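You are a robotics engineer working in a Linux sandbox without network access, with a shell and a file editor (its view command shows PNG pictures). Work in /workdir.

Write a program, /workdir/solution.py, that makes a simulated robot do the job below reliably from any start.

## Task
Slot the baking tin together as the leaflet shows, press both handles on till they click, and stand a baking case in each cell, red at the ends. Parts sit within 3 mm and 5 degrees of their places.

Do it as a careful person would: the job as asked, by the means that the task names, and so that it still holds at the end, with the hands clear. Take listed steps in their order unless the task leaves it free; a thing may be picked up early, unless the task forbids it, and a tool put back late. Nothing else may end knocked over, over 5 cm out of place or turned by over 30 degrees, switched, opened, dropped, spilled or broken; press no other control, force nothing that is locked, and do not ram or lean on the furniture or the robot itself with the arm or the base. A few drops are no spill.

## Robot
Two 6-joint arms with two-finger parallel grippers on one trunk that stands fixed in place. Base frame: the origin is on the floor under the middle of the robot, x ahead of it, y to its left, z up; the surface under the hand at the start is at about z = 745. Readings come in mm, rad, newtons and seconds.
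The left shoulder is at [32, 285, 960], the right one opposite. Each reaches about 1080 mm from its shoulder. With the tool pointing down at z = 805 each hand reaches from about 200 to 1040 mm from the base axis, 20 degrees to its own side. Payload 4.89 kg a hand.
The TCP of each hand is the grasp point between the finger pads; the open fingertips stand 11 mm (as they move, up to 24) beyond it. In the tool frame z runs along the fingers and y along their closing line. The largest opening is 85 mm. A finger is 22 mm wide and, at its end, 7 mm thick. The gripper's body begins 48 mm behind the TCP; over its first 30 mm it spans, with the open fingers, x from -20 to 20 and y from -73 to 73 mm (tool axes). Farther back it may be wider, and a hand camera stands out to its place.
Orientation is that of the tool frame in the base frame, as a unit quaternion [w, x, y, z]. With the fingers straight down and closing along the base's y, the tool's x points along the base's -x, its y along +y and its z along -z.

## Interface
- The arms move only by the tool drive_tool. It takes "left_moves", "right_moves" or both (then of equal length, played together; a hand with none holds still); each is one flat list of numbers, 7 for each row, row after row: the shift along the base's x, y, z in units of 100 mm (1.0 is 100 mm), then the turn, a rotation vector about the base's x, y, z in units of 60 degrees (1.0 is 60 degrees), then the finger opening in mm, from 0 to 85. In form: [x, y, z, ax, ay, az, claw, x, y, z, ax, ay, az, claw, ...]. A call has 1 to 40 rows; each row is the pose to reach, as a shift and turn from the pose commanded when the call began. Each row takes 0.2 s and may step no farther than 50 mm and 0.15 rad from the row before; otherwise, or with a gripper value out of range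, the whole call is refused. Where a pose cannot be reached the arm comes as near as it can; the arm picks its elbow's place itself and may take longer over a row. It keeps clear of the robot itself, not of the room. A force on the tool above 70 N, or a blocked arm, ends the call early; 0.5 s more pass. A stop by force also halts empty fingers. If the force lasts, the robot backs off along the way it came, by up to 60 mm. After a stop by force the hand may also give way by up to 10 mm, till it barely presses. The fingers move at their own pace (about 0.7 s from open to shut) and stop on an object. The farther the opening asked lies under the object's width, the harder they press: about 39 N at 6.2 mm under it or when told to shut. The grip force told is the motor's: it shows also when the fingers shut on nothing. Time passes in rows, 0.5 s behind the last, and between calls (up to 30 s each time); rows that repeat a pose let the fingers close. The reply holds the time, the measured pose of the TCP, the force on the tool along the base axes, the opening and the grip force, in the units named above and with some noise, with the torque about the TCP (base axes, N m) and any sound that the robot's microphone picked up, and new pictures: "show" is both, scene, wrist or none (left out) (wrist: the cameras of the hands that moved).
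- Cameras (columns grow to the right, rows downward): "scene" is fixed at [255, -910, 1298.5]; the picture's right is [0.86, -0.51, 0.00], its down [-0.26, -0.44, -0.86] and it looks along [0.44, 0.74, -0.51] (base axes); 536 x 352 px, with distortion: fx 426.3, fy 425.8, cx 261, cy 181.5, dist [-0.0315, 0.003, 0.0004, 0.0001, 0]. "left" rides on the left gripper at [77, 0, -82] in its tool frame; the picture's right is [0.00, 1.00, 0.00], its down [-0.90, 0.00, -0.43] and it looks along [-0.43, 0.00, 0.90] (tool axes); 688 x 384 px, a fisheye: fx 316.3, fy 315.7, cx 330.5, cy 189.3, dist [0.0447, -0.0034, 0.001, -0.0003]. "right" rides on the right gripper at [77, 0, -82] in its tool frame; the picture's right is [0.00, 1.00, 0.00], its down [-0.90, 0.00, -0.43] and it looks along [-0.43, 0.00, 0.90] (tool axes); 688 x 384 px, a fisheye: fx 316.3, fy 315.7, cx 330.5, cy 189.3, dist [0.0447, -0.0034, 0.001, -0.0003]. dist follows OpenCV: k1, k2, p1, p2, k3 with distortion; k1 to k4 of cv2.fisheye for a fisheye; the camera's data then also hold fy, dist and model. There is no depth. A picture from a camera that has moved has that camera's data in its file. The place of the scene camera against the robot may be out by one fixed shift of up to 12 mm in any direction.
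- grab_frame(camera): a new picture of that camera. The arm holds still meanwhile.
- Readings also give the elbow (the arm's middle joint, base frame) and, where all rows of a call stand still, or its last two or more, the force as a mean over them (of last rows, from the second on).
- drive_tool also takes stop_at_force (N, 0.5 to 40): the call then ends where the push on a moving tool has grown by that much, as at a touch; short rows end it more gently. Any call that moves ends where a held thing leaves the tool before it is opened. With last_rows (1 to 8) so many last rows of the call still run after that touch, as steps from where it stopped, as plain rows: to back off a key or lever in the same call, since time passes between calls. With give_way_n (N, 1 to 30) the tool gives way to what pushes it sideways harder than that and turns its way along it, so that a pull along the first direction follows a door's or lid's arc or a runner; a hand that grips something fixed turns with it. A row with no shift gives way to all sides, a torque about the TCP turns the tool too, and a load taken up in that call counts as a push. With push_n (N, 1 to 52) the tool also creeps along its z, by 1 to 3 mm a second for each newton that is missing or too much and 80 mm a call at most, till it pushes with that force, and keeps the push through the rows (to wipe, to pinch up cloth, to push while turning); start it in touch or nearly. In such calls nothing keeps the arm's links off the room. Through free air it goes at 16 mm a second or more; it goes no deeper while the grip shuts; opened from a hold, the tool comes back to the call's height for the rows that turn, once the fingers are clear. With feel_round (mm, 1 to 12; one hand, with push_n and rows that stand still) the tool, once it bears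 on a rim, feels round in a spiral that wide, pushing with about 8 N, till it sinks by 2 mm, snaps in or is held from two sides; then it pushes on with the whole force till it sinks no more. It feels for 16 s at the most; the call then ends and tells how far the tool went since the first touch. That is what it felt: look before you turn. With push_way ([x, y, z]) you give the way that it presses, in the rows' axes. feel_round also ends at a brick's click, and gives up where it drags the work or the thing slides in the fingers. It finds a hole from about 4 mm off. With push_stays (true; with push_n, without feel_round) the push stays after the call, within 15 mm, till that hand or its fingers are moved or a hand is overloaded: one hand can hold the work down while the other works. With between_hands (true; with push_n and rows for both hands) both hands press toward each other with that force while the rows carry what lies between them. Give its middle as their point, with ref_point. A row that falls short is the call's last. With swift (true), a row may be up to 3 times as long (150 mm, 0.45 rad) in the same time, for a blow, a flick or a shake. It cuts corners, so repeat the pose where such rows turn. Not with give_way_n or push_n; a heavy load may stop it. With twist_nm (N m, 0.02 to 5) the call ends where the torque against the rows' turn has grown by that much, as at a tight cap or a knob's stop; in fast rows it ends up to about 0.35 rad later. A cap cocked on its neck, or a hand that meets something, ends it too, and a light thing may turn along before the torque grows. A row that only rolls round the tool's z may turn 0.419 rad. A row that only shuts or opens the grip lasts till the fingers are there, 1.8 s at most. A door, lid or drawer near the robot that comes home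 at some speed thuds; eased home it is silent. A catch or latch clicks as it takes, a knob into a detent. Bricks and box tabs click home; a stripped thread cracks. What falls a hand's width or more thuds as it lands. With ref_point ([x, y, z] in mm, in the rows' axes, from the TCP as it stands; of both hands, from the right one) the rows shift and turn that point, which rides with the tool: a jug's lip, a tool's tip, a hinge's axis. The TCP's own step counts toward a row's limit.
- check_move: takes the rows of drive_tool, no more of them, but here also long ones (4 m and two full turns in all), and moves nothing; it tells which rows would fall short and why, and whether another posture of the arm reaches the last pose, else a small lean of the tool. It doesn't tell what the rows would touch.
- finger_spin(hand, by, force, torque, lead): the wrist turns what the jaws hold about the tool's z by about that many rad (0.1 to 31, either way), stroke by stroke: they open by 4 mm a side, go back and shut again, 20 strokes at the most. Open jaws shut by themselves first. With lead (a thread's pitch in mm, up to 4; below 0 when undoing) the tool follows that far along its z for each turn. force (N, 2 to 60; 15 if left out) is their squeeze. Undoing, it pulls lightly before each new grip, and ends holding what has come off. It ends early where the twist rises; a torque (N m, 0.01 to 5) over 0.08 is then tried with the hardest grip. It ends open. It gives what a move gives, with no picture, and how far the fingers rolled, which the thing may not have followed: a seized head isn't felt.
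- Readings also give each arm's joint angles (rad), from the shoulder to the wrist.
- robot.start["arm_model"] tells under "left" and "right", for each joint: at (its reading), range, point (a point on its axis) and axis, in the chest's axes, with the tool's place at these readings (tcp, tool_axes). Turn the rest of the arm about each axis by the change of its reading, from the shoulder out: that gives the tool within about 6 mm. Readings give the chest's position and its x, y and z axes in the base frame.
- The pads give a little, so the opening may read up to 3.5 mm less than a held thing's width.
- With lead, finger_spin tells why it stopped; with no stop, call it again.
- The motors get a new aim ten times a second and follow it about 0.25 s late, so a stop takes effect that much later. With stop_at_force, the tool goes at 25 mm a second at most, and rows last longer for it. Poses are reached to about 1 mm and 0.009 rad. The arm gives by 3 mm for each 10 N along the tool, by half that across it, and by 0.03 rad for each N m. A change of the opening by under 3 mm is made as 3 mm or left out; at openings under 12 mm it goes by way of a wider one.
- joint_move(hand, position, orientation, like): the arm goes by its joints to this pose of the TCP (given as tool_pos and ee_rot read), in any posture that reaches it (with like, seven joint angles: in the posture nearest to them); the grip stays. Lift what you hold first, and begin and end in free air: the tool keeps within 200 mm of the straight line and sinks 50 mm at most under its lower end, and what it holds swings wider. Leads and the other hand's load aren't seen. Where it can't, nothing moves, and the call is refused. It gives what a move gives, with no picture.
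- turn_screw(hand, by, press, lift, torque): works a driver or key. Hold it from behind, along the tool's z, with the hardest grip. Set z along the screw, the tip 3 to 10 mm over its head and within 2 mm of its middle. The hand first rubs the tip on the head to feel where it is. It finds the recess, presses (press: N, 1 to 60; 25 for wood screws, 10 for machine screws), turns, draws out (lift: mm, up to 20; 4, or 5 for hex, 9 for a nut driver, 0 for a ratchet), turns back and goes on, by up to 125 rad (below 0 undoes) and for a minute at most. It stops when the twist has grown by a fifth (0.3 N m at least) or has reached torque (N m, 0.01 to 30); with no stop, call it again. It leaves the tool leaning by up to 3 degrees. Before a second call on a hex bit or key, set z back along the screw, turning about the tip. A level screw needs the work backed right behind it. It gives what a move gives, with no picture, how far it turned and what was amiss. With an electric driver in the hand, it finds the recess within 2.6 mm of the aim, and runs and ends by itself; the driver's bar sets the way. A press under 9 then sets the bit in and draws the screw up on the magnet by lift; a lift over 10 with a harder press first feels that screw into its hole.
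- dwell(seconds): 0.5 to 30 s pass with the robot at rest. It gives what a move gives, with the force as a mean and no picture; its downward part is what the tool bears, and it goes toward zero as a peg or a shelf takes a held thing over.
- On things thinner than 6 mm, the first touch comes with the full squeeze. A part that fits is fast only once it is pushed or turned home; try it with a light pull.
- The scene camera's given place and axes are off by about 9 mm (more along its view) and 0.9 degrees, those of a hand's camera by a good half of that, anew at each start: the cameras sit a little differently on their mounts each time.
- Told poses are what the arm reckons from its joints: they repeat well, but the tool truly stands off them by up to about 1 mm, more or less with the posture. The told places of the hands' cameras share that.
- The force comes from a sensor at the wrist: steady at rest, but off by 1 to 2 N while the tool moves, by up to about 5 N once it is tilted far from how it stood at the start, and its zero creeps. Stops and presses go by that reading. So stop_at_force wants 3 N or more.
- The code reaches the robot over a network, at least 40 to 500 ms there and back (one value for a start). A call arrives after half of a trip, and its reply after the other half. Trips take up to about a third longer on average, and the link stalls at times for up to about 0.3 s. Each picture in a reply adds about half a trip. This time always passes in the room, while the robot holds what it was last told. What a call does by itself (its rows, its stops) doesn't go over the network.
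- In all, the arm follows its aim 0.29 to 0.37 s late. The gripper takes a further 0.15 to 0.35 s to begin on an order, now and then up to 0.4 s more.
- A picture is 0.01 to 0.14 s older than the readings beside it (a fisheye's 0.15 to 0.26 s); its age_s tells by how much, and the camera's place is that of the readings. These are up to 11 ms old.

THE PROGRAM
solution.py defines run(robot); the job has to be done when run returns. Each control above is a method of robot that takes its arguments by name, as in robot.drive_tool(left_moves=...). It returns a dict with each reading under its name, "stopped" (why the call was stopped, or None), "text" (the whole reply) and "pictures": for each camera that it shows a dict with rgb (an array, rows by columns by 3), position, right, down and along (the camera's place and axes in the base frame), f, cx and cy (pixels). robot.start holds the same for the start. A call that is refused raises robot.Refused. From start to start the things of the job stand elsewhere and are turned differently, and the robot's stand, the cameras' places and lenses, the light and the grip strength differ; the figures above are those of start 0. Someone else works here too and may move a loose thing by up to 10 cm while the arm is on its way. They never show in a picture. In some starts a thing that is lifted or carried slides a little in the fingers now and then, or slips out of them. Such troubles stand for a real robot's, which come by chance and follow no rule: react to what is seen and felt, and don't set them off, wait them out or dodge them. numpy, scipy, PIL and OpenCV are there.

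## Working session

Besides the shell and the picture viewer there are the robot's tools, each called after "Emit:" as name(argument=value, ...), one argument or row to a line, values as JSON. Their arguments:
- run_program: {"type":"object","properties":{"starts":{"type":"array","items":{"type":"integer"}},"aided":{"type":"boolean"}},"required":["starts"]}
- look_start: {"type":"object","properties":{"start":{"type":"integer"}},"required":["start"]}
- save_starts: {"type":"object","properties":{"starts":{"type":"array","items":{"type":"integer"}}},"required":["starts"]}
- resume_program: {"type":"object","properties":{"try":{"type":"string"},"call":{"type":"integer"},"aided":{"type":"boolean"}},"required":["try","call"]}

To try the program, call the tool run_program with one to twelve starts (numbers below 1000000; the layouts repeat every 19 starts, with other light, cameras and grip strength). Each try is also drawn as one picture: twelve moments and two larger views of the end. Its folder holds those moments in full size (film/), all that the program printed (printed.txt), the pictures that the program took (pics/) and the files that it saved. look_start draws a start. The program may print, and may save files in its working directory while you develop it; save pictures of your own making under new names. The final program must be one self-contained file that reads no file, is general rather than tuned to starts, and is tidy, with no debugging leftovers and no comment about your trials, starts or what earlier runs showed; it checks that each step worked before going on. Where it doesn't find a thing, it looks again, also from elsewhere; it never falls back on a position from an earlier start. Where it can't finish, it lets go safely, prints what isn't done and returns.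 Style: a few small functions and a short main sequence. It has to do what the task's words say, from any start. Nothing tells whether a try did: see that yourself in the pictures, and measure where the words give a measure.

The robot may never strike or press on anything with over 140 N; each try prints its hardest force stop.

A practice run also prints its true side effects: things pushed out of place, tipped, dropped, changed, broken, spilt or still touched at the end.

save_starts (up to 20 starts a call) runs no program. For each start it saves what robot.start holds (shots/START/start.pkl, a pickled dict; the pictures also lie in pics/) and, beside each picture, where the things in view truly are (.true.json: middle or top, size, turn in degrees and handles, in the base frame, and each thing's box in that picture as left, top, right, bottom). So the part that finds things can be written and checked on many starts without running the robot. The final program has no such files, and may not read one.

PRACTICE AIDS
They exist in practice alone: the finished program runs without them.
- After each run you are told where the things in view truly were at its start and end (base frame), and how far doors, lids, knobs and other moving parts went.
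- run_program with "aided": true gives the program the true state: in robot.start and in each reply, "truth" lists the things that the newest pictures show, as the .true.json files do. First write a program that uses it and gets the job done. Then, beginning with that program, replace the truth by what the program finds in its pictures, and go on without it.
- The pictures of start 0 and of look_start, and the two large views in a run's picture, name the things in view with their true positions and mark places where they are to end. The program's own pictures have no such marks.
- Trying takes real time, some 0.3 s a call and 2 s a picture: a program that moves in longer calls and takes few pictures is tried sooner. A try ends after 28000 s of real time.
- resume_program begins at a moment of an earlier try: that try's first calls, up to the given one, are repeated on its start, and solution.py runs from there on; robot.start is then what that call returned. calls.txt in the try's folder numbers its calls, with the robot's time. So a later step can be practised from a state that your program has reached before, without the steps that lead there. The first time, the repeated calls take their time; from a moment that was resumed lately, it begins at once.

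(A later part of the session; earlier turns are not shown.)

Emit:
run_program(
  starts=[19,29,36,25,20,21,22,23,24,30,32,34],
  aided=true,
)

```text
start 19: the program ran to its end; ended at 1346 s after 541 calls; force stops 0; side effects: none; picture: runs/018_start19/film.png
truly, at the start (base frame, mm): tin base middle [687.0, -166.0, 773.0], turned -92.0 degrees; long tin wall middle [744.0, 145.0, 777.0], turned -90.0 degrees; long tin wall middle [822.0, 145.0, 777.0], turned -90.0 degrees; short tin wall middle [549.0, 145.0, 777.0], turned -90.0 degrees; short tin wall middle [627.0, 145.0, 777.0], turned -90.0 degrees; long divider middle [783.0, 145.0, 777.0], turned -90.0 degrees; short divider middle [588.0, 145.0, 777.0], turned -90.0 degrees; short divider middle [666.0, 145.0, 777.0], turned -90.0 degrees; short divider middle [705.0, 145.0, 777.0], turned -90.0 degrees; red baking case middle [554.0, -354.0, 783.0], turned 13.0 degrees; red baking case middle [653.0, -460.0, 783.0], turned 74.0 degrees; cream baking case middle [566.0, -471.0, 783.0], turned -85.0 degrees; cream baking case middle [641.0, -383.0, 783.0], turned -91.0 degrees; cream baking case middle [646.0, -553.0, 783.0], turned -88.0 degrees; cream baking case middle [713.0, -374.0, 783.0], turned -161.0 degrees; red baking case middle [568.0, -556.0, 783.0], turned -91.0 degrees
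truly, at the end (base frame, mm): tin base middle [687.0, -166.0, 773.0], turned -92.0 degrees; long tin wall middle [749.0, -168.0, 771.0], turned 88.0 degrees; long tin wall middle [625.0, -164.0, 771.0], turned 88.0 degrees; short tin wall middle [692.0, -46.0, 771.0], turned -2.0 degrees; short tin wall middle [683.0, -286.0, 771.0], turned 178.0 degrees; long divider middle [687.0, -166.0, 771.0], turned 88.0 degrees; short divider middle [689.0, -108.0, 771.0], turned -2.0 degrees; short divider middle [687.0, -166.0, 771.0], turned -2.0 degrees; short divider middle [685.0, -224.0, 771.0], turned -2.0 degrees; red baking case middle [722.0, -80.0, 777.0], turned 88.0 degrees; red baking case middle [716.0, -254.0, 777.0], turned 178.0 degrees; cream baking case middle [657.0, -136.0, 777.0], turned -2.0 degrees; cream baking case middle [654.0, -194.0, 777.0], turned -2.0 degrees; cream baking case middle [717.0, -196.0, 777.0], turned -2.0 degrees; cream baking case middle [719.0, -138.0, 777.0], turned -92.0 degrees; red baking case middle [653.0, -252.0, 777.0], turned -2.0 degrees
the short divider slipped out of the fingers
The tin is assembled and filled.
calls 541 real 1797 cpu 147

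start 29: the program ran to its end; ended at 1263 s after 534 calls; force stops 0; side effects: none; picture: runs/018_start29/film.png
truly, at the start (base frame, mm): tin base middle [588.0, -76.0, 773.0], turned 19.0 degrees; long tin wall middle [643.0, 195.0, 777.0], turned -90.0 degrees; long tin wall middle [721.0, 195.0, 777.0], turned -90.0 degrees; short tin wall middle [448.0, 195.0, 777.0], turned -90.0 degrees; short tin wall middle [526.0, 195.0, 777.0], turned -90.0 degrees; long divider middle [682.0, 195.0, 777.0], turned -90.0 degrees; short divider middle [487.0, 195.0, 777.0], turned -90.0 degrees; short divider middle [565.0, 195.0, 777.0], turned -90.0 degrees; short divider middle [604.0, 195.0, 777.0], turned -90.0 degrees; red baking case middle [439.0, -321.0, 783.0], turned -150.0 degrees; red baking case middle [543.0, -405.0, 783.0], turned -90.0 degrees; cream baking case middle [465.0, -405.0, 783.0], turned -87.0 degrees; cream baking case middle [524.0, -292.0, 783.0], turned -146.0 degrees; cream baking case middle [531.0, -483.0, 783.0], turned 101.0 degrees; cream baking case middle [623.0, -314.0, 783.0], turned -57.0 degrees; red baking case middle [465.0, -490.0, 783.0], turned -93.0 degrees
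truly, at the end (base frame, mm): tin base middle [589.0, -76.0, 773.0], turned 19.0 degrees; long tin wall middle [608.0, -135.0, 771.0], turned 19.0 degrees; long tin wall middle [569.0, -18.0, 771.0], turned -161.0 degrees; short tin wall middle [703.0, -39.0, 771.0], turned -71.0 degrees; short tin wall middle [475.0, -115.0, 771.0], turned -71.0 degrees; long divider middle [588.0, -76.0, 771.0], turned -161.0 degrees; short divider middle [644.0, -58.0, 771.0], turned -71.0 degrees; short divider middle [534.0, -95.0, 771.0], turned -71.0 degrees; short divider middle [588.0, -77.0, 771.0], turned -71.0 degrees; red baking case middle [517.0, -135.0, 777.0], turned -162.0 degrees; red baking case middle [496.0, -74.0, 777.0], turned -71.0 degrees; cream baking case middle [571.0, -116.0, 777.0], turned -71.0 degrees; cream baking case middle [627.0, -97.0, 777.0], turned -161.0 degrees; cream baking case middle [551.0, -56.0, 777.0], turned 109.0 degrees; cream baking case middle [606.0, -37.0, 777.0], turned -72.0 degrees; red baking case middle [681.0, -78.0, 777.0], turned -71.0 degrees
the cream baking case does not sit right
The tin is assembled and filled.
calls 534 real 1833 cpu 156

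start 36: the program ran to its end; ended at 1335 s after 549 calls; force stops 0; side effects: none; picture: runs/018_start36/film.png
truly, at the start (base frame, mm): tin base middle [533.0, -7.0, 773.0], turned 174.0 degrees; long tin wall middle [593.0, 280.0, 777.0], turned -95.0 degrees; long tin wall middle [671.0, 273.0, 777.0], turned -95.0 degrees; short tin wall middle [399.0, 299.0, 777.0], turned -95.0 degrees; short tin wall middle [477.0, 291.0, 777.0], turned -95.0 degrees; long divider middle [632.0, 277.0, 777.0], turned -95.0 degrees; short divider middle [438.0, 295.0, 777.0], turned -95.0 degrees; short divider middle [516.0, 288.0, 777.0], turned -95.0 degrees; short divider middle [554.0, 284.0, 777.0], turned -95.0 degrees; red baking case middle [415.0, -220.0, 783.0], turned -93.0 degrees; red baking case middle [493.0, -305.0, 783.0], turned -90.0 degrees; cream baking case middle [401.0, -291.0, 783.0], turned -135.0 degrees; cream baking case middle [493.0, -220.0, 783.0], turned -93.0 degrees; cream baking case middle [493.0, -390.0, 783.0], turned -90.0 degrees; cream baking case middle [597.0, -181.0, 783.0], turned 83.0 degrees; red baking case middle [400.0, -392.0, 783.0], turned -102.0 degrees
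truly, at the end (base frame, mm): tin base middle [533.0, -7.0, 773.0], turned 174.0 degrees; long tin wall middle [540.0, 54.0, 771.0], turned 174.0 degrees; long tin wall middle [526.0, -69.0, 771.0], turned 174.0 degrees; short tin wall middle [414.0, 6.0, 771.0], turned -96.0 degrees; short tin wall middle [653.0, -21.0, 771.0], turned -96.0 degrees; long divider middle [533.0, -7.0, 771.0], turned 174.0 degrees; short divider middle [475.0, -1.0, 771.0], turned -97.0 degrees; short divider middle [533.0, -8.0, 771.0], turned -96.0 degrees; short divider middle [591.0, -14.0, 771.0], turned -97.0 degrees; red baking case middle [617.0, -48.0, 777.0], turned -96.0 degrees; red baking case middle [623.0, 15.0, 777.0], turned -96.0 degrees; cream baking case middle [559.0, -42.0, 777.0], turned 173.0 degrees; cream baking case middle [508.0, 29.0, 777.0], turned -96.0 degrees; cream baking case middle [565.0, 21.0, 777.0], turned -96.0 degrees; cream baking case middle [501.0, -35.0, 777.0], turned 84.0 degrees; red baking case middle [450.0, 34.0, 777.0], turned -97.0 degrees
the long wall slipped out of the fingers
the handle slipped out of the fingers
The tin is assembled and filled.
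calls 549 real 1942 cpu 201

start 25: the program ran to its end; ended at 1261 s after 518 calls; force stops 0; side effects: none; picture: runs/018_start25/film.png
truly, at the start (base frame, mm): tin base middle [579.0, -4.0, 773.0], turned 151.0 degrees; long tin wall middle [644.0, 295.0, 777.0], turned -90.0 degrees; long tin wall middle [722.0, 295.0, 777.0], turned -90.0 degrees; short tin wall middle [449.0, 295.0, 777.0], turned -90.0 degrees; short tin wall middle [527.0, 295.0, 777.0], turned -90.0 degrees; long divider middle [683.0, 295.0, 777.0], turned -90.0 degrees; short divider middle [488.0, 295.0, 777.0], turned -90.0 degrees; short divider middle [566.0, 295.0, 777.0], turned -90.0 degrees; short divider middle [605.0, 295.0, 777.0], turned -90.0 degrees; red baking case middle [475.0, -249.0, 783.0], turned 1.0 degrees; red baking case middle [542.0, -320.0, 783.0], turned -88.0 degrees; cream baking case middle [464.0, -323.0, 783.0], turned -85.0 degrees; cream baking case middle [539.0, -235.0, 783.0], turned -91.0 degrees; cream baking case middle [545.0, -405.0, 783.0], turned -88.0 degrees; cream baking case middle [623.0, -246.0, 783.0], turned -85.0 degrees; red baking case middle [467.0, -408.0, 783.0], turned -91.0 degrees
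truly, at the end (base frame, mm): tin base middle [579.0, -5.0, 773.0], turned 151.0 degrees; long tin wall middle [609.0, 50.0, 771.0], turned -29.0 degrees; long tin wall middle [549.0, -59.0, 771.0], turned -29.0 degrees; short tin wall middle [473.0, 53.0, 771.0], turned 61.0 degrees; long divider middle [579.0, -5.0, 771.0], turned -29.0 degrees; short divider middle [630.0, -33.0, 771.0], turned 61.0 degrees; short divider middle [528.0, 23.0, 771.0], turned -118.0 degrees; short divider middle [579.0, -5.0, 771.0], turned 61.0 degrees; red baking case middle [641.0, -75.0, 777.0], turned -28.0 degrees; red baking case middle [671.0, -18.0, 777.0], turned -118.0 degrees; cream baking case middle [538.0, -19.0, 777.0], turned -118.0 degrees; cream baking case middle [568.0, 37.0, 777.0], turned -119.0 degrees; cream baking case middle [619.0, 9.0, 777.0], turned -119.0 degrees; cream baking case middle [590.0, -47.0, 777.0], turned -119.0 degrees; red baking case middle [518.0, 65.0, 777.0], turned -119.0 degrees; red baking case middle [488.0, 9.0, 777.0], turned -119.0 degrees
The tin is assembled and filled.
calls 518 real 1600 cpu 149

start 20: the program ran to its end; ended at 1393 s after 484 calls; force stops 0; side effects: none; picture: runs/018_start20/film.png
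truly, at the start (base frame, mm): tin base middle [563.0, -4.0, 773.0], turned 180.0 degrees; long tin wall middle [594.0, 292.0, 777.0], turned -93.0 degrees; long tin wall middle [672.0, 288.0, 777.0], turned -93.0 degrees; short tin wall middle [400.0, 302.0, 777.0], turned -93.0 degrees; short tin wall middle [478.0, 298.0, 777.0], turned -93.0 degrees; long divider middle [633.0, 290.0, 777.0], turned -93.0 degrees; short divider middle [439.0, 300.0, 777.0], turned -93.0 degrees; short divider middle [516.0, 296.0, 777.0], turned -93.0 degrees; short divider middle [555.0, 294.0, 777.0], turned -93.0 degrees; red baking case middle [410.0, -189.0, 783.0], turned 80.0 degrees; red baking case middle [493.0, -305.0, 783.0], turned -90.0 degrees; cream baking case middle [401.0, -278.0, 783.0], turned -127.0 degrees; cream baking case middle [493.0, -195.0, 783.0], turned -175.0 degrees; cream baking case middle [493.0, -390.0, 783.0], turned -90.0 degrees; cream baking case middle [590.0, -235.0, 783.0], turned -91.0 degrees; red baking case middle [415.0, -390.0, 783.0], turned -93.0 degrees
truly, at the end (base frame, mm): tin base middle [563.0, -5.0, 773.0], turned 179.0 degrees; long tin wall middle [500.0, 359.0, 777.0], turned -3.0 degrees; long tin wall middle [563.0, -67.0, 771.0], turned -1.0 degrees; short tin wall middle [443.0, -4.0, 771.0], turned -91.0 degrees; short tin wall middle [683.0, -6.0, 771.0], turned 89.0 degrees; long divider middle [497.0, 297.0, 777.0], turned 177.0 degrees; short divider middle [505.0, -5.0, 771.0], turned 90.0 degrees; short divider middle [497.0, 297.0, 791.0], turned -93.0 degrees; short divider middle [555.0, 294.0, 791.0], turned -93.0 degrees; red baking case middle [410.0, -189.0, 783.0], turned 80.0 degrees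; red baking case middle [493.0, -305.0, 783.0], turned -90.0 degrees; cream baking case middle [401.0, -278.0, 783.0], turned -127.0 degrees; cream baking case middle [493.0, -195.0, 783.0], turned -175.0 degrees; cream baking case middle [493.0, -390.0, 783.0], turned -90.0 degrees; cream baking case middle [590.0, -235.0, 783.0], turned -91.0 degrees; red baking case middle [415.0, -390.0, 783.0], turned -93.0 degrees
FORCED drop
FORCED drop
FORCED drop
FORCED drop
FORCED drop
FORCED drop
FORCED drop
FORCED drop
the short divider does not sit right
the tin was not found
The tin is assembled and filled.
calls 484 real 2167 cpu 370

start 21: the program ran to its end; ended at 1405 s after 433 calls; force stops 0; side effects: none; picture: runs/018_start21/film.png
truly, at the start (base frame, mm): tin base middle [608.0, -116.0, 773.0], turned -37.0 degrees; long tin wall middle [694.0, 195.0, 777.0], turned -90.0 degrees; long tin wall middle [772.0, 195.0, 777.0], turned -90.0 degrees; short tin wall middle [499.0, 195.0, 777.0], turned -90.0 degrees; short tin wall middle [577.0, 195.0, 777.0], turned -90.0 degrees; long divider middle [733.0, 195.0, 777.0], turned -90.0 degrees; short divider middle [538.0, 195.0, 777.0], turned -90.0 degrees; short divider middle [616.0, 195.0, 777.0], turned -90.0 degrees; short divider middle [655.0, 195.0, 777.0], turned -90.0 degrees; red baking case middle [482.0, -332.0, 783.0], turned -124.0 degrees; red baking case middle [642.0, -411.0, 783.0], turned -180.0 degrees; cream baking case middle [523.0, -417.0, 783.0], turned -86.0 degrees; cream baking case middle [584.0, -336.0, 783.0], turned -175.0 degrees; cream baking case middle [615.0, -507.0, 783.0], turned 149.0 degrees; cream baking case middle [684.0, -343.0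, 783.0], turned -86.0 degrees; red baking case middle [525.0, -502.0, 783.0], turned -92.0 degrees
truly, at the end (base frame, mm): tin base middle [607.0, -116.0, 773.0], turned -37.0 degrees; long tin wall middle [644.0, -66.0, 771.0], turned 143.0 degrees; long tin wall middle [570.0, -165.0, 771.0], turned 143.0 degrees; short tin wall middle [510.0, -44.0, 771.0], turned 53.0 degrees; short tin wall middle [703.0, -187.0, 771.0], turned -127.0 degrees; long divider middle [607.0, -116.0, 771.0], turned 143.0 degrees; short divider middle [560.0, -81.0, 771.0], turned -127.0 degrees; short divider middle [607.0, -115.0, 771.0], turned 53.0 degrees; short divider middle [653.0, -150.0, 771.0], turned -127.0 degrees; red baking case middle [482.0, -332.0, 783.0], turned -124.0 degrees; red baking case middle [642.0, -411.0, 783.0], turned -180.0 degrees; cream baking case middle [523.0, -417.0, 783.0], turned -86.0 degrees; cream baking case middle [584.0, -336.0, 783.0], turned -175.0 degrees; cream baking case middle [615.0, -507.0, 783.0], turned 149.0 degrees; cream baking case middle [684.0, -343.0, 783.0], turned -86.0 degrees; red baking case middle [525.0, -502.0, 783.0], turned -92.0 degrees
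FORCED drop
FORCED drop
FORCED drop
FORCED drop
FORCED drop
FORCED drop
FORCED drop
FORCED drop
The tin is assembled and filled.
calls 433 real 2117 cpu 364

start 22: the program ran to its end; ended at 1362 s after 462 calls; force stops 0; side effects: none; picture: runs/018_start22/film.png
truly, at the start (base frame, mm): tin base middle [483.0, 40.0, 773.0], turned 115.0 degrees; long tin wall middle [594.0, 345.0, 777.0], turned -90.0 degrees; long tin wall middle [672.0, 345.0, 777.0], turned -90.0 degrees; short tin wall middle [399.0, 345.0, 777.0], turned -90.0 degrees; short tin wall middle [477.0, 345.0, 777.0], turned -90.0 degrees; long divider middle [633.0, 345.0, 777.0], turned -90.0 degrees; short divider middle [438.0, 345.0, 777.0], turned -90.0 degrees; short divider middle [516.0, 345.0, 777.0], turned -90.0 degrees; short divider middle [555.0, 345.0, 777.0], turned -90.0 degrees; red baking case middle [415.0, -170.0, 783.0], turned -93.0 degrees; red baking case middle [493.0, -255.0, 783.0], turned -90.0 degrees; cream baking case middle [385.0, -250.0, 783.0], turned -174.0 degrees; cream baking case middle [493.0, -170.0, 783.0], turned -93.0 degrees; cream baking case middle [493.0, -340.0, 783.0], turned -90.0 degrees; cream baking case middle [564.0, -181.0, 783.0], turned 36.0 degrees; red baking case middle [408.0, -350.0, 783.0], turned 84.0 degrees
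truly, at the end (base frame, mm): tin base middle [483.0, 40.0, 773.0], turned 115.0 degrees; long tin wall middle [539.0, 66.0, 771.0], turned -65.0 degrees; long tin wall middle [427.0, 13.0, 771.0], turned -65.0 degrees; short tin wall middle [432.0, 149.0, 771.0], turned 25.0 degrees; short tin wall middle [533.0, -69.0, 771.0], turned -155.0 degrees; long divider middle [482.0, 40.0, 771.0], turned -65.0 degrees; short divider middle [458.0, 92.0, 771.0], turned 25.0 degrees; short divider middle [507.0, -13.0, 771.0], turned 25.0 degrees; short divider middle [482.0, 40.0, 771.0], turned 25.0 degrees; red baking case middle [415.0, -170.0, 783.0], turned -93.0 degrees; red baking case middle [493.0, -255.0, 783.0], turned -90.0 degrees; cream baking case middle [385.0, -250.0, 783.0], turned -174.0 degrees; cream baking case middle [493.0, -178.0, 783.0], turned -87.0 degrees; cream baking case middle [493.0, -340.0, 783.0], turned -90.0 degrees; cream baking case middle [564.0, -181.0, 783.0], turned 36.0 degrees; red baking case middle [408.0, -350.0, 783.0], turned 84.0 degrees
FORCED drop
FORCED drop
FORCED drop
FORCED drop
FORCED drop
FORCED drop
FORCED drop
FORCED drop
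The tin is assembled and filled.
calls 462 real 2075 cpu 367

start 23: the program ran to its end; ended at 1142 s after 352 calls; force stops 0; side effects: none; picture: runs/018_start23/film.png
truly, at the start (base frame, mm): tin base middle [667.0, -9.0, 773.0], turned -100.0 degrees; long tin wall middle [694.0, 295.0, 777.0], turned -90.0 degrees; long tin wall middle [772.0, 295.0, 777.0], turned -90.0 degrees; short tin wall middle [499.0, 295.0, 777.0], turned -90.0 degrees; short tin wall middle [577.0, 295.0, 777.0], turned -90.0 degrees; long divider middle [733.0, 295.0, 777.0], turned -90.0 degrees; short divider middle [538.0, 295.0, 777.0], turned -90.0 degrees; short divider middle [616.0, 295.0, 777.0], turned -90.0 degrees; short divider middle [655.0, 295.0, 777.0], turned -90.0 degrees; red baking case middle [507.0, -165.0, 780.0], turned -113.0 degrees; red baking case middle [600.0, -300.0, 783.0], turned 125.0 degrees; cream baking case middle [495.0, -311.0, 783.0], turned 110.0 degrees; cream baking case middle [593.0, -220.0, 783.0], turned -93.0 degrees; cream baking case middle [593.0, -390.0, 783.0], turned -90.0 degrees; cream baking case middle [677.0, -235.0, 783.0], turned -87.0 degrees; red baking case middle [515.0, -390.0, 783.0], turned -93.0 degrees
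truly, at the end (base frame, mm): tin base middle [667.0, -8.0, 773.0], turned -99.0 degrees; long tin wall middle [729.0, -18.0, 771.0], turned 81.0 degrees; long tin wall middle [607.0, 2.0, 771.0], turned -99.0 degrees; short tin wall middle [499.0, 295.0, 777.0], turned -90.0 degrees; short tin wall middle [607.0, -185.0, 746.0], turned -177.0 degrees; long divider middle [732.0, 299.0, 777.0], turned -90.0 degrees; short divider middle [538.0, 295.0, 777.0], turned -90.0 degrees; short divider middle [616.0, 295.0, 777.0], turned -90.0 degrees; short divider middle [655.0, 295.0, 777.0], turned -90.0 degrees; red baking case middle [507.0, -172.0, 778.0], turned -116.0 degrees; red baking case middle [600.0, -328.0, 783.0], turned 128.0 degrees; cream baking case middle [496.0, -345.0, 783.0], turned 113.0 degrees; cream baking case middle [586.0, -266.0, 783.0], turned -92.0 degrees; cream baking case middle [599.0, -419.0, 783.0], turned -87.0 degrees; cream baking case middle [674.0, -264.0, 783.0], turned -83.0 degrees; red baking case middle [521.0, -423.0, 783.0], turned -90.0 degrees
FORCED drop
FORCED drop
FORCED drop
something is in the way of the fingers at the short wall
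the fingers missed the short wall
the short wall had to be slid clear
something is in the way of the fingers at the short wall
something is in the way of the fingers at the short wall
the short wall had to be slid clear
something is in the way of the fingers at the short wall
something is in the way of the fingers at the short wall
the short wall had to be slid clear
something is in the way of the fingers at the short wall
the short wall had to be slid clear
the short wall could not be put in
Not done: short wall, short wall, long divider, short divider, short divider, short divider
calls 352 real 1624 cpu 194

start 24: the program ran to its end; ended at 1620 s after 467 calls; force stops 0; side effects: none; picture: runs/018_start24/film.png
truly, at the start (base frame, mm): tin base middle [502.0, -61.0, 773.0], turned -173.0 degrees; long tin wall middle [594.0, 245.0, 777.0], turned -90.0 degrees; long tin wall middle [672.0, 245.0, 777.0], turned -90.0 degrees; short tin wall middle [399.0, 245.0, 777.0], turned -90.0 degrees; short tin wall middle [477.0, 245.0, 777.0], turned -90.0 degrees; long divider middle [633.0, 245.0, 777.0], turned -90.0 degrees; short divider middle [438.0, 245.0, 777.0], turned -90.0 degrees; short divider middle [516.0, 245.0, 777.0], turned -90.0 degrees; short divider middle [555.0, 245.0, 777.0], turned -90.0 degrees; red baking case middle [413.0, -241.0, 783.0], turned -114.0 degrees; red baking case middle [493.0, -355.0, 783.0], turned -90.0 degrees; cream baking case middle [415.0, -355.0, 783.0], turned -87.0 degrees; cream baking case middle [493.0, -270.0, 783.0], turned -93.0 degrees; cream baking case middle [497.0, -428.0, 783.0], turned 22.0 degrees; cream baking case middle [577.0, -285.0, 783.0], turned -87.0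 degrees; red baking case middle [415.0, -440.0, 783.0], turned -93.0 degrees
truly, at the end (base frame, mm): tin base middle [502.0, -61.0, 773.0], turned -173.0 degrees; long tin wall middle [510.0, -123.0, 771.0], turned -173.0 degrees; long tin wall middle [495.0, 0.0, 771.0], turned 7.0 degrees; short tin wall middle [621.0, -47.0, 771.0], turned 97.0 degrees; short tin wall middle [383.0, -77.0, 771.0], turned 97.0 degrees; long divider middle [503.0, -62.0, 771.0], turned 7.0 degrees; short divider middle [560.0, -55.0, 771.0], turned 97.0 degrees; short divider middle [503.0, -62.0, 771.0], turned -83.0 degrees; short divider middle [445.0, -69.0, 771.0], turned -83.0 degrees; red baking case middle [413.0, -241.0, 783.0], turned -114.0 degrees; red baking case middle [493.0, -355.0, 783.0], turned -90.0 degrees; cream baking case middle [415.0, -355.0, 783.0], turned -87.0 degrees; cream baking case middle [493.0, -270.0, 783.0], turned -93.0 degrees; cream baking case middle [497.0, -428.0, 783.0], turned 22.0 degrees; cream baking case middle [577.0, -285.0, 783.0], turned -87.0 degrees; red baking case middle [415.0, -440.0, 783.0], turned -93.0 degrees
FORCED drop
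FORCED drop
FORCED drop
FORCED drop
FORCED drop
FORCED drop
FORCED drop
FORCED drop
The tin is assembled and filled.
calls 467 real 2447 cpu 372

start 30: the program ran to its end; ended at 1506 s after 507 calls; force stops 0; side effects: none; picture: runs/018_start30/film.png
truly, at the start (base frame, mm): tin base middle [469.0, -104.0, 773.0], turned 3.0 degrees; long tin wall middle [543.0, 195.0, 777.0], turned -90.0 degrees; long tin wall middle [621.0, 195.0, 777.0], turned -90.0 degrees; short tin wall middle [348.0, 195.0, 777.0], turned -90.0 degrees; short tin wall middle [426.0, 195.0, 777.0], turned -90.0 degrees; long divider middle [582.0, 195.0, 777.0], turned -90.0 degrees; short divider middle [387.0, 195.0, 777.0], turned -90.0 degrees; short divider middle [465.0, 195.0, 777.0], turned -90.0 degrees; short divider middle [504.0, 195.0, 777.0], turned -90.0 degrees; red baking case middle [331.0, -261.0, 779.0], turned -8.0 degrees; red baking case middle [417.0, -399.0, 783.0], turned 54.0 degrees; cream baking case middle [335.0, -415.0, 783.0], turned -131.0 degrees; cream baking case middle [443.0, -320.0, 783.0], turned -93.0 degrees; cream baking case middle [431.0, -502.0, 783.0], turned -91.0 degrees; cream baking case middle [527.0, -263.0, 779.0], turned -68.0 degrees; red baking case middle [336.0, -490.0, 783.0], turned -6.0 degrees
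truly, at the end (base frame, mm): tin base middle [469.0, -103.0, 773.0], turned 3.0 degrees; long tin wall middle [473.0, -165.0, 771.0], turned 3.0 degrees; long tin wall middle [465.0, -42.0, 771.0], turned 3.0 degrees; short tin wall middle [350.0, -111.0, 771.0], turned 94.0 degrees; short tin wall middle [589.0, -97.0, 771.0], turned -87.0 degrees; long divider middle [469.0, -103.0, 771.0], turned 3.0 degrees; short divider middle [527.0, -100.0, 771.0], turned 94.0 degrees; short divider middle [469.0, -103.0, 771.0], turned 94.0 degrees; short divider middle [412.0, -107.0, 771.0], turned 94.0 degrees; red baking case middle [331.0, -261.0, 779.0], turned -8.0 degrees; red baking case middle [417.0, -399.0, 783.0], turned 54.0 degrees; cream baking case middle [335.0, -415.0, 783.0], turned -131.0 degrees; cream baking case middle [443.0, -320.0, 783.0], turned -93.0 degrees; cream baking case middle [431.0, -502.0, 783.0], turned -91.0 degrees; cream baking case middle [527.0, -263.0, 779.0], turned -68.0 degrees; red baking case middle [336.0, -490.0, 783.0], turned -6.0 degrees
FORCED drop
FORCED drop
FORCED drop
FORCED drop
something is in the way of the fingers at the short wall
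something is in the way of the fingers at the short wall
the short wall had to be slid clear
FORCED drop
FORCED drop
FORCED drop
FORCED drop
The tin is assembled and filled.
calls 507 real 2236 cpu 373

start 32: the program ran to its end; ended at 1731 s after 556 calls; force stops 0; side effects: none; picture: runs/018_start32/film.png
truly, at the start (base frame, mm): tin base middle [700.0, -60.0, 773.0], turned -90.0 degrees; long tin wall middle [743.0, 245.0, 777.0], turned -90.0 degrees; long tin wall middle [821.0, 245.0, 777.0], turned -90.0 degrees; short tin wall middle [548.0, 245.0, 777.0], turned -90.0 degrees; short tin wall middle [626.0, 245.0, 777.0], turned -90.0 degrees; long divider middle [782.0, 245.0, 777.0], turned -90.0 degrees; short divider middle [587.0, 245.0, 777.0], turned -90.0 degrees; short divider middle [665.0, 245.0, 777.0], turned -90.0 degrees; short divider middle [704.0, 245.0, 777.0], turned -90.0 degrees; red baking case middle [560.0, -231.0, 783.0], turned -139.0 degrees; red baking case middle [643.0, -355.0, 783.0], turned -90.0 degrees; cream baking case middle [573.0, -366.0, 783.0], turned -109.0 degrees; cream baking case middle [643.0, -270.0, 783.0], turned -93.0 degrees; cream baking case middle [654.0, -464.0, 783.0], turned -37.0 degrees; cream baking case middle [742.0, -279.0, 783.0], turned -115.0 degrees; red baking case middle [565.0, -440.0, 783.0], turned -93.0 degrees
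truly, at the end (base frame, mm): tin base middle [700.0, -60.0, 773.0], turned -90.0 degrees; long tin wall middle [638.0, -59.0, 771.0], turned 90.0 degrees; long tin wall middle [762.0, -59.0, 771.0], turned 90.0 degrees; short tin wall middle [700.0, -180.0, 771.0], turned -180.0 degrees; short tin wall middle [700.0, 60.0, 771.0], turned 180.0 degrees; long divider middle [700.0, -59.0, 771.0], turned 90.0 degrees; short divider middle [700.0, -117.0, 771.0], turned -180.0 degrees; short divider middle [700.0, -59.0, 771.0], turned -180.0 degrees; short divider middle [700.0, -1.0, 771.0], turned -180.0 degrees; red baking case middle [560.0, -231.0, 783.0], turned -139.0 degrees; red baking case middle [643.0, -355.0, 783.0], turned -90.0 degrees; cream baking case middle [573.0, -366.0, 783.0], turned -109.0 degrees; cream baking case middle [643.0, -270.0, 783.0], turned -93.0 degrees; cream baking case middle [654.0, -464.0, 783.0], turned -37.0 degrees; cream baking case middle [742.0, -279.0, 783.0], turned -115.0 degrees; red baking case middle [565.0, -440.0, 783.0], turned -93.0 degrees
FORCED drop
the long wall has to be laid flat first
the long wall does not go into its place
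FORCED drop
FORCED drop
FORCED drop
FORCED drop
the short divider slipped out of the fingers
FORCED drop
FORCED drop
FORCED drop
The tin is assembled and filled.
calls 556 real 2733 cpu 454

start 34: the program ran to its end; ended at 1731 s after 577 calls; force stops 1, the hardest at 70 N; side effects: none; picture: runs/018_start34/film.png
truly, at the start (base frame, mm): tin base middle [712.0, 36.0, 773.0], turned -6.0 degrees; long tin wall middle [744.0, 295.0, 777.0], turned -90.0 degrees; long tin wall middle [822.0, 295.0, 777.0], turned -90.0 degrees; short tin wall middle [549.0, 295.0, 777.0], turned -90.0 degrees; short tin wall middle [627.0, 295.0, 777.0], turned -90.0 degrees; long divider middle [783.0, 295.0, 777.0], turned -90.0 degrees; short divider middle [588.0, 295.0, 777.0], turned -90.0 degrees; short divider middle [666.0, 295.0, 777.0], turned -90.0 degrees; short divider middle [705.0, 295.0, 777.0], turned -90.0 degrees; red baking case middle [527.0, -164.0, 779.0], turned 21.0 degrees; red baking case middle [643.0, -305.0, 783.0], turned -90.0 degrees; cream baking case middle [565.0, -305.0, 783.0], turned -87.0 degrees; cream baking case middle [630.0, -203.0, 783.0], turned 66.0 degrees; cream baking case middle [657.0, -369.0, 783.0], turned 103.0 degrees; cream baking case middle [727.0, -235.0, 783.0], turned -87.0 degrees; red baking case middle [534.0, -374.0, 783.0], turned -29.0 degrees
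truly, at the end (base frame, mm): tin base middle [712.0, 34.0, 773.0], turned -6.0 degrees; long tin wall middle [707.0, -28.0, 771.0], turned -6.0 degrees; long tin wall middle [719.0, 96.0, 771.0], turned 174.0 degrees; short tin wall middle [593.0, 46.0, 771.0], turned 85.0 degrees; short tin wall middle [832.0, 21.0, 771.0], turned 84.0 degrees; long divider middle [713.0, 34.0, 771.0], turned -6.0 degrees; short divider middle [655.0, 40.0, 771.0], turned 84.0 degrees; short divider middle [713.0, 34.0, 771.0], turned -96.0 degrees; short divider middle [771.0, 28.0, 771.0], turned 85.0 degrees; red baking case middle [527.0, -164.0, 779.0], turned 21.0 degrees; red baking case middle [643.0, -305.0, 783.0], turned -90.0 degrees; cream baking case middle [565.0, -305.0, 783.0], turned -87.0 degrees; cream baking case middle [630.0, -203.0, 783.0], turned 66.0 degrees; cream baking case middle [657.0, -369.0, 783.0], turned 103.0 degrees; cream baking case middle [727.0, -235.0, 783.0], turned -87.0 degrees; red baking case middle [534.0, -374.0, 783.0], turned -29.0 degrees
FORCED drop
the fingers missed the long wall
FORCED drop
FORCED drop
the short wall had to be slid clear
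the short wall had to be slid clear
the fingers missed the short wall
the short wall had to be slid clear
FORCED drop
FORCED drop
FORCED drop
the short divider had to be slid clear
the short divider had to be slid clear
FORCED drop
FORCED drop
The tin is assembled and filled.
calls 577 real 2487 cpu 452
```

```bash
cd /workdir
cut -c1-175 runs/018_start20/notes.txt | grep -v "  seen\|  fallen" | sed -n 1,200p
```

```text
 20 calibrated left (563.5 -4.3 745.0 y-0.2 l0.0) 0.09 [0.75 0.77 0.72 0.76]
 40 calibrated right (563.0 -4.4 744.6 y179.7 l0.0) 0.17 [0.75 0.8  0.72 0.76]
 64 rack (537.0 294.0 754.8 y-3.4 l0.0) 8
 64 long wall [  0. -62.   4.] 130.4
 70   close long wall (594.5 292.0 755.1 y87.1 l0.0) 0.67
 70   cost 4.36 left 12.81
 72   pick (594.5 292.0 754.8 y87.1 l0.0) again (594.7 292.2 754.8 y87.1 l0.0) 0.81 top [-0.    0.   47.95] 87
 76   grip 0.66 2.9 40.8 [-1.0, -0.4, 0.9]
 77 FORCED STEPS [0, 1, 2, 3, 4, 5, 6, 7]
 78 TROUBLE FORCED drop [522.1  57.6 880.6]
 78 long wall [  0. -62.   4.] 178.2
 86   trail (633.3 285.2 755.3 y87.1 l0.5) 0.23
 86   trail (512.6 44.7 847.4 y10.2 l0.3) 0.1
 86   cost 38.64 left 3.87
 88   pick (530.1 90.1 750.5 y-169.9 l93.0) again (530.2 90.4 750.5 y-169.9 l93.0) 0.89 side [12.79 20.21 21.74] 10
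 92   grip -2.51 44.1 45.0 [-1.8, 0.4, 4.1]
 94   in hand [-0.65 -0.39  1.37  8.98  1.26  0.06] 0.72
100   handover -155.1 24.69 [-44.     0.    47.95] 9.41 [-1.75  2.07 -4.28  0.    0.    0.  ] 0.42
103   grip 0.7 4.9 42.0 [1.5, -5.0, 0.1]
108   tin (562.7 -4.2 744.8 y179.7 l0.0) 0.72
110   dipped 0.39 [-0.3, -0.3, 0.9]
111   level [-0.1, -0.3, 0.2] [0.04, 0.0, 0.04]
112   lowered -0.15 [ 0.28  0.6  -0.2 ] [-0.2, 0.2, 0.6]
113   let go 16.8 0.0
118   seated [ 0.38  0.11 -0.95  0.    0.    0.03] 0.8 0.74
118 long wall [ 0. 62.  4.] 310.2
124   close long wall (672.3 288.0 755.6 y-92.8 l0.0) 0.67
124   cost 4.36 left 13.3
126   pick (672.3 288.0 754.8 y-92.8 l0.0) again (672.5 287.8 754.8 y-92.8 l0.0) 0.8 top [ 0.   -0.   47.95] 87
130   grip 0.27 2.9 40.3 [-1.2, 0.0, 0.5]
132 TROUBLE FORCED drop [568.6  42.4 880. ]
132 long wall [ 0. 62.  4.] 341.3
140   trail (693.9 282.5 755.6 y-92.9 l0.0) 0.09
140   trail (567.7 53.9 827.4 y-144.6 l18.0) 0.14
140   cost 37.5 left 14.37
142   pick (601.3 92.1 784.7 y-148.2 l103.7) again (601.3 92.1 784.7 y-148.0 l103.7) 0.84 side [-10.22  14.73  18.17] 33
146   grip -5.36 43.5 44.3 [-1.4, -0.7, 0.1]
148   in hand [ 0.22 -0.28 -0.05  0.9   0.25 -0.74] 0.79
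154   handover -155.01 34.21 [44.   -0.   47.95] 6.94 [-0.3   0.91 -1.06  0.    0.    0.  ] 0.75
157   grip 0.41 2.9 39.5 [-2.0, -1.5, 0.4]
162   tin (562.9 -4.5 744.8 y179.8 l0.0) 0.66
164   dipped 0.49 [-0.1, 0.0, 0.1]
165   level [-0.6, 0.6, 0.7] [-0.09, 0.02, 0.0]
166   lowered -0.52 [ 0.76 -0.07 -0.61] [-0.9, 0.7, 0.5]
167   let go 16.8 0.2
172   seated [-0.2  -0.01  0.13  0.    0.   -0.06] 0.8 0.7
172 short wall [-120.    0.    4.] 472.3
178   close short wall (477.5 297.8 755.1 y87.2 l0.0) 0.75
178   cost 4.36 left 12.81
180   pick (477.5 297.8 754.8 y87.2 l0.0) again (477.8 298.1 754.8 y87.3 l0.0) 0.74 top [-0.    0.   47.95] 87
184   grip 0.19 2.9 39.6 [-1.4, 0.2, 0.9]
186 TROUBLE FORCED drop [682.4 -45.1 880.8]
186 short wall [-120.    0.    4.] 503.8
196   trail (469.8 304.1 757.2 y76.9 l32.9) 0.11
196   trail (672.4 -40.7 833.0 y88.7 l0.1) 0.22
196   cost 30.92 right 25.84
198   pick (674.8 -22.4 772.9 y89.8 l26.4) again (674.4 -22.8 772.9 y89.2 l26.4) 0.53 top [-0.    0.   47.95] -90
202   grip 0.63 2.9 40.3 [-0.1, 1.1, 0.8]
205   tin (562.7 -4.0 744.8 y179.7 l0.0) 0.8
207   dipped 0.56 [-0.5, -0.1, 0.2]
209   level [0.4, 2.4, 0.2] [0.03, 0.0, 0.05]
210   lowered -0.4 [ 0.04  0.1  -0.4 ] [0.2, 0.0, 1.5]
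211   let go 16.8 0.0
216   seated [ 0.17 -0.   -1.22  0.    0.   -0.01] 0.81 0.75
216 short wall [120.   0.   4.] 610.9
222   close short wall (399.8 301.7 755.5 y87.1 l0.0) 0.77
222   cost 4.36 left 13.2
224   pick (399.8 301.7 754.8 y87.1 l0.0) again (399.9 302.0 754.8 y87.2 l0.0) 0.79 top [-0.    0.   47.95] 87
228   grip 0.66 2.9 40.1 [-2.1, -0.3, 0.7]
230 TROUBLE FORCED drop [432.3  43.2 880.6]
230 short wall [120.   0.   4.] 642.4
238   trail (375.7 289.1 752.6 y87.4 l10.4) 0.15
238   trail (423.9 52.2 815.9 y89.4 l0.2) 0.27
238   cost 7.72 left 23.16
240   pick (426.1 78.9 744.8 y-91.8 l0.0) again (426.3 79.3 744.8 y-91.5 l0.0) 0.81 top [-31.     0.    47.95] 88
244   grip 0.43 2.9 39.6 [-1.0, -0.6, 0.1]
247   tin (563.6 -3.7 744.8 y179.9 l0.0) 0.78
249   dipped 0.31 [-0.6, -0.6, -0.6]
251   level [-0.9, 0.1, 0.5] [0.1, -0.11, -0.01]
252   lowered -0.15 [-0.29 -0.46 -0.19] [-1.0, -0.7, -0.3]
253   let go 16.8 0.0
258   seated [1.2  0.26 0.5  0.   0.   0.13] 0.8 0.78
258 long divider [0. 0. 4.] 743.4
262   close long divider (633.8 290.4 754.6 y86.9 l0.0) 0.8
262   cost 4.35 left 12.27
264   pick (633.8 290.4 754.8 y86.9 l0.0) again (633.8 290.1 754.8 y86.9 l0.0) 0.8 top [-0.    0.   47.95] 87
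268   grip 0.27 2.9 40.9 [-1.4, -0.9, 1.6]
270 TROUBLE FORCED drop [603.9 210.4 880.4]
270 long divider [0. 0. 4.] 766.4
278   trail (630.5 281.4 768.0 y83.4 l9.5) 0.73
278   trail (614.3 221.3 831.8 y83.0 l0.2) 0.18
278   cost 13.68 left 18.43
280   pick (630.5 281.4 768.0 y-96.6 l9.5) again (630.6 281.6 768.0 y-96.7 l9.5) 0.86 top [ 0.   -0.   47.95] 84
284   grip 0.39 2.9 40.3 [-1.3, -0.8, 0.7]
287   tin (563.5 -4.7 744.8 y179.7 l0.0) 0.71
289   lowered 0.47 [ 0.39 -0.16  0.45] [-1.7, -0.8, 2.3]
290   let go 16.8 0.1
295   seated [-0.18  0.59 -0.19  0.    0.    0.1 ] 0.82 0.74
295 short divider [-58.   0.   4.] 855.3
299   close short divider (555.7 293.9 755.4 y-92.8 l0.0) 0.76
299   cost 7.46 left 13.14
301   pick (555.7 293.9 754.8 y-92.8 l0.0) again (555.6 294.2 754.8 y-92.8 l0.0) 0.8 top [-31.     0.    47.95] 87
305   grip 0.79 2.9 39.7 [-1.3, -1.2, -0.1]
307 TROUBLE FORCED drop [584.  182.9 881.6]
307 short divider [-58.   0.   4.] 878.5
315   trail (571.5 283.6 754.6 y-90.3 l1.2) 0.19
315   trail (569.8 164.9 801.7 y-92.8 l0.1) 0.26
315   cost 7.56 left 22.84
317   pick (570.1 185.2 754.8 y87.1 l0.0) again (570.6 185.3 754.8 y86.9 l0.0) 0.85 top [31.   -0.   47.95] 87
321   grip 0.4 2.9 39.7 [-1.1, -1.4, 0.9]
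324   tin (563.4 -4.5 744.8 y179.8 l0.0) 0.77
326   lowered 0.3 [ 0.33 -0.13  0.29] [-1.1, -1.5, 1.3]
327   let go 16.8 0.0
332   seated [-0.15  0.15  0.16  0.    0.   -0.14] 0.86 0.79
332 short divider [0. 0. 4.] 966.9
336   close short divider (516.7 296.4 754.5 y87.2 l0.0) 0.78
336   cost 7.46 left 12.16
338   pick (516.7 296.4 754.8 y87.2 l0.0) again (516.9 296.2 754.8 y87.2 l0.0) 0.78 top [-31.     0.    47.95] 87
342   grip 0.2 2.9 39.8 [-0.9, -0.9, 0.5]
344 TROUBLE FORCED drop [563.6 -75.2 880.8]
344 short divider [0. 0. 4.] 991.3
354   trail (518.9 276.2 750.4 y127.6 l0.0) 0.05
354   trail (559.8 -57.4 816.1 y89.4 l0.3) 0.28
354   cost 10.75 right 14.68
356   pick (565.0 -63.0 769.8 y-90.7 l3.2) again (565.1 -62.4 769.8 y-90.7 l3.2) 0.57 top [31.   -0.   47.95] 89
360   grip 0.32 2.9 39.4 [-3.0, 0.4, 0.6]
363   tin (562.4 -5.2 744.8 y179.4 l0.0) 0.77
365   lowered -0.33 [ 0.44 -0.27 -0.37] [0.0, 0.3, 1.0]
366   let go 16.8 0.1
371   seated [-0.04  0.28 -0.64  0.    0.   -0.15] 0.84 0.74
371 short divider [58.  0.  4.] 1085.0
377   close short divider (438.7 300.0 755.1 y-92.9 l0.0) 0.78
377   cost 7.46 left 12.84
379   pick (438.7 300.0 754.8 y-92.9 l0.0) again (438.7 300.3 754.8 y-92.9 l0.0) 0.78 top [31.   -0.   47.95] 87
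383   grip 0.61 2.9 39.8 [-1.5, -0.6, 0.8]
385 TROUBLE FORCED drop [503.7 -76.1 880.4]
385 short divider [58.  0.  4.] 1116.9
395   trail (435.6 304.7 756.2 y-85.5 l25.5) 0.08
395   trail (501.8 -52.5 819.0 y-79.3 l18.1) 0.34
395   cost 27.96 right 7.42
397   pick (504.1 -64.8 770.1 y-79.4 l20.9) again (504.2 -65.5 770.1 y-79.7 l20.9) 0.7 top [-31.     0.    47.95] -79
401   grip 0.33 2.9 39.9 [-0.1, -0.1, 0.2]
404   tin (562.5 -5.4 744.8 y179.4 l0.0) 0.77
406   lowered 1.08 [0.36 0.2  1.06] [0.2, 0.1, 0.7]
407   let go 16.8 0.0
412   seated [ 0.81 -1.36  6.58  0.    0.   -0.  ] 0.54 0.8
412 TROUBLE the short divider does not sit right [455.5 -19.1 892.5]
412 short divider [58.  0.  4.] 1211.5
420   trail (508.1 -4.5 748.6 y89.4 l4.2) 0.68
420   cost 11.78 right 17.81
422   pick (508.1 -4.5 748.6 y89.4 l4.2) again (508.0 -4.1 748.6 y89.3 l4.2) 0.73 top [-31.     0.    47.95] 89
426   grip 0.3 3.2 39.0 [0.7, 0.8, 1.2]
429   tin (562.9 -5.4 744.8 y179.2 l0.0) 0.29
433   tin sought (563.1 -4.8 744.8 y179.6 l0.0) 0.41
435   tin (563.3 -5.4 744.8 y179.2 l0.0) 0.29
439   tin sought (562.6 -4.9 744.8 y179.5 l0.0) 0.42
441   tin (563.0 -5.4 744.8 y179.5 l0.0) 0.28
445   tin sought (562.8 -5.1 744.8 y179.6 l0.0) 0.41
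447   tin (562.6 -5.4 744.8 y179.3 l0.0) 0.3
451   tin sought (562.9 -5.3 744.8 y179.5 l0.0) 0.4
451 TROUBLE the tin was not found [456.3  48.2 997.6]
451 short divider [58.  0.  4.] 1299.0
454   let go 16.8 0.0
465   trail (439.6 300.1 755.3 y87.0 l0.3) 0.74
465   cost 7.8 left 13.01
467   pick (439.6 300.1 754.8 y87.0 l0.0) again (439.6 300.3 754.8 y87.1 l0.0) 0.67 top [31.   -0.   47.95] 87
471   grip 0.29 2.9 39.8 [-2.3, 0.2, 2.4]
474   tin (563.4 -4.8 744.8 y179.7 l0.0) 0.48
476   lowered 0.11 [0.22 0.26 0.1 ] [-2.3, 0.2, 1.5]
477   let go 16.8 0.0
482   seated [-0.19 -0.05  0.19  0.    0.    0.08] 0.84 0.47
```

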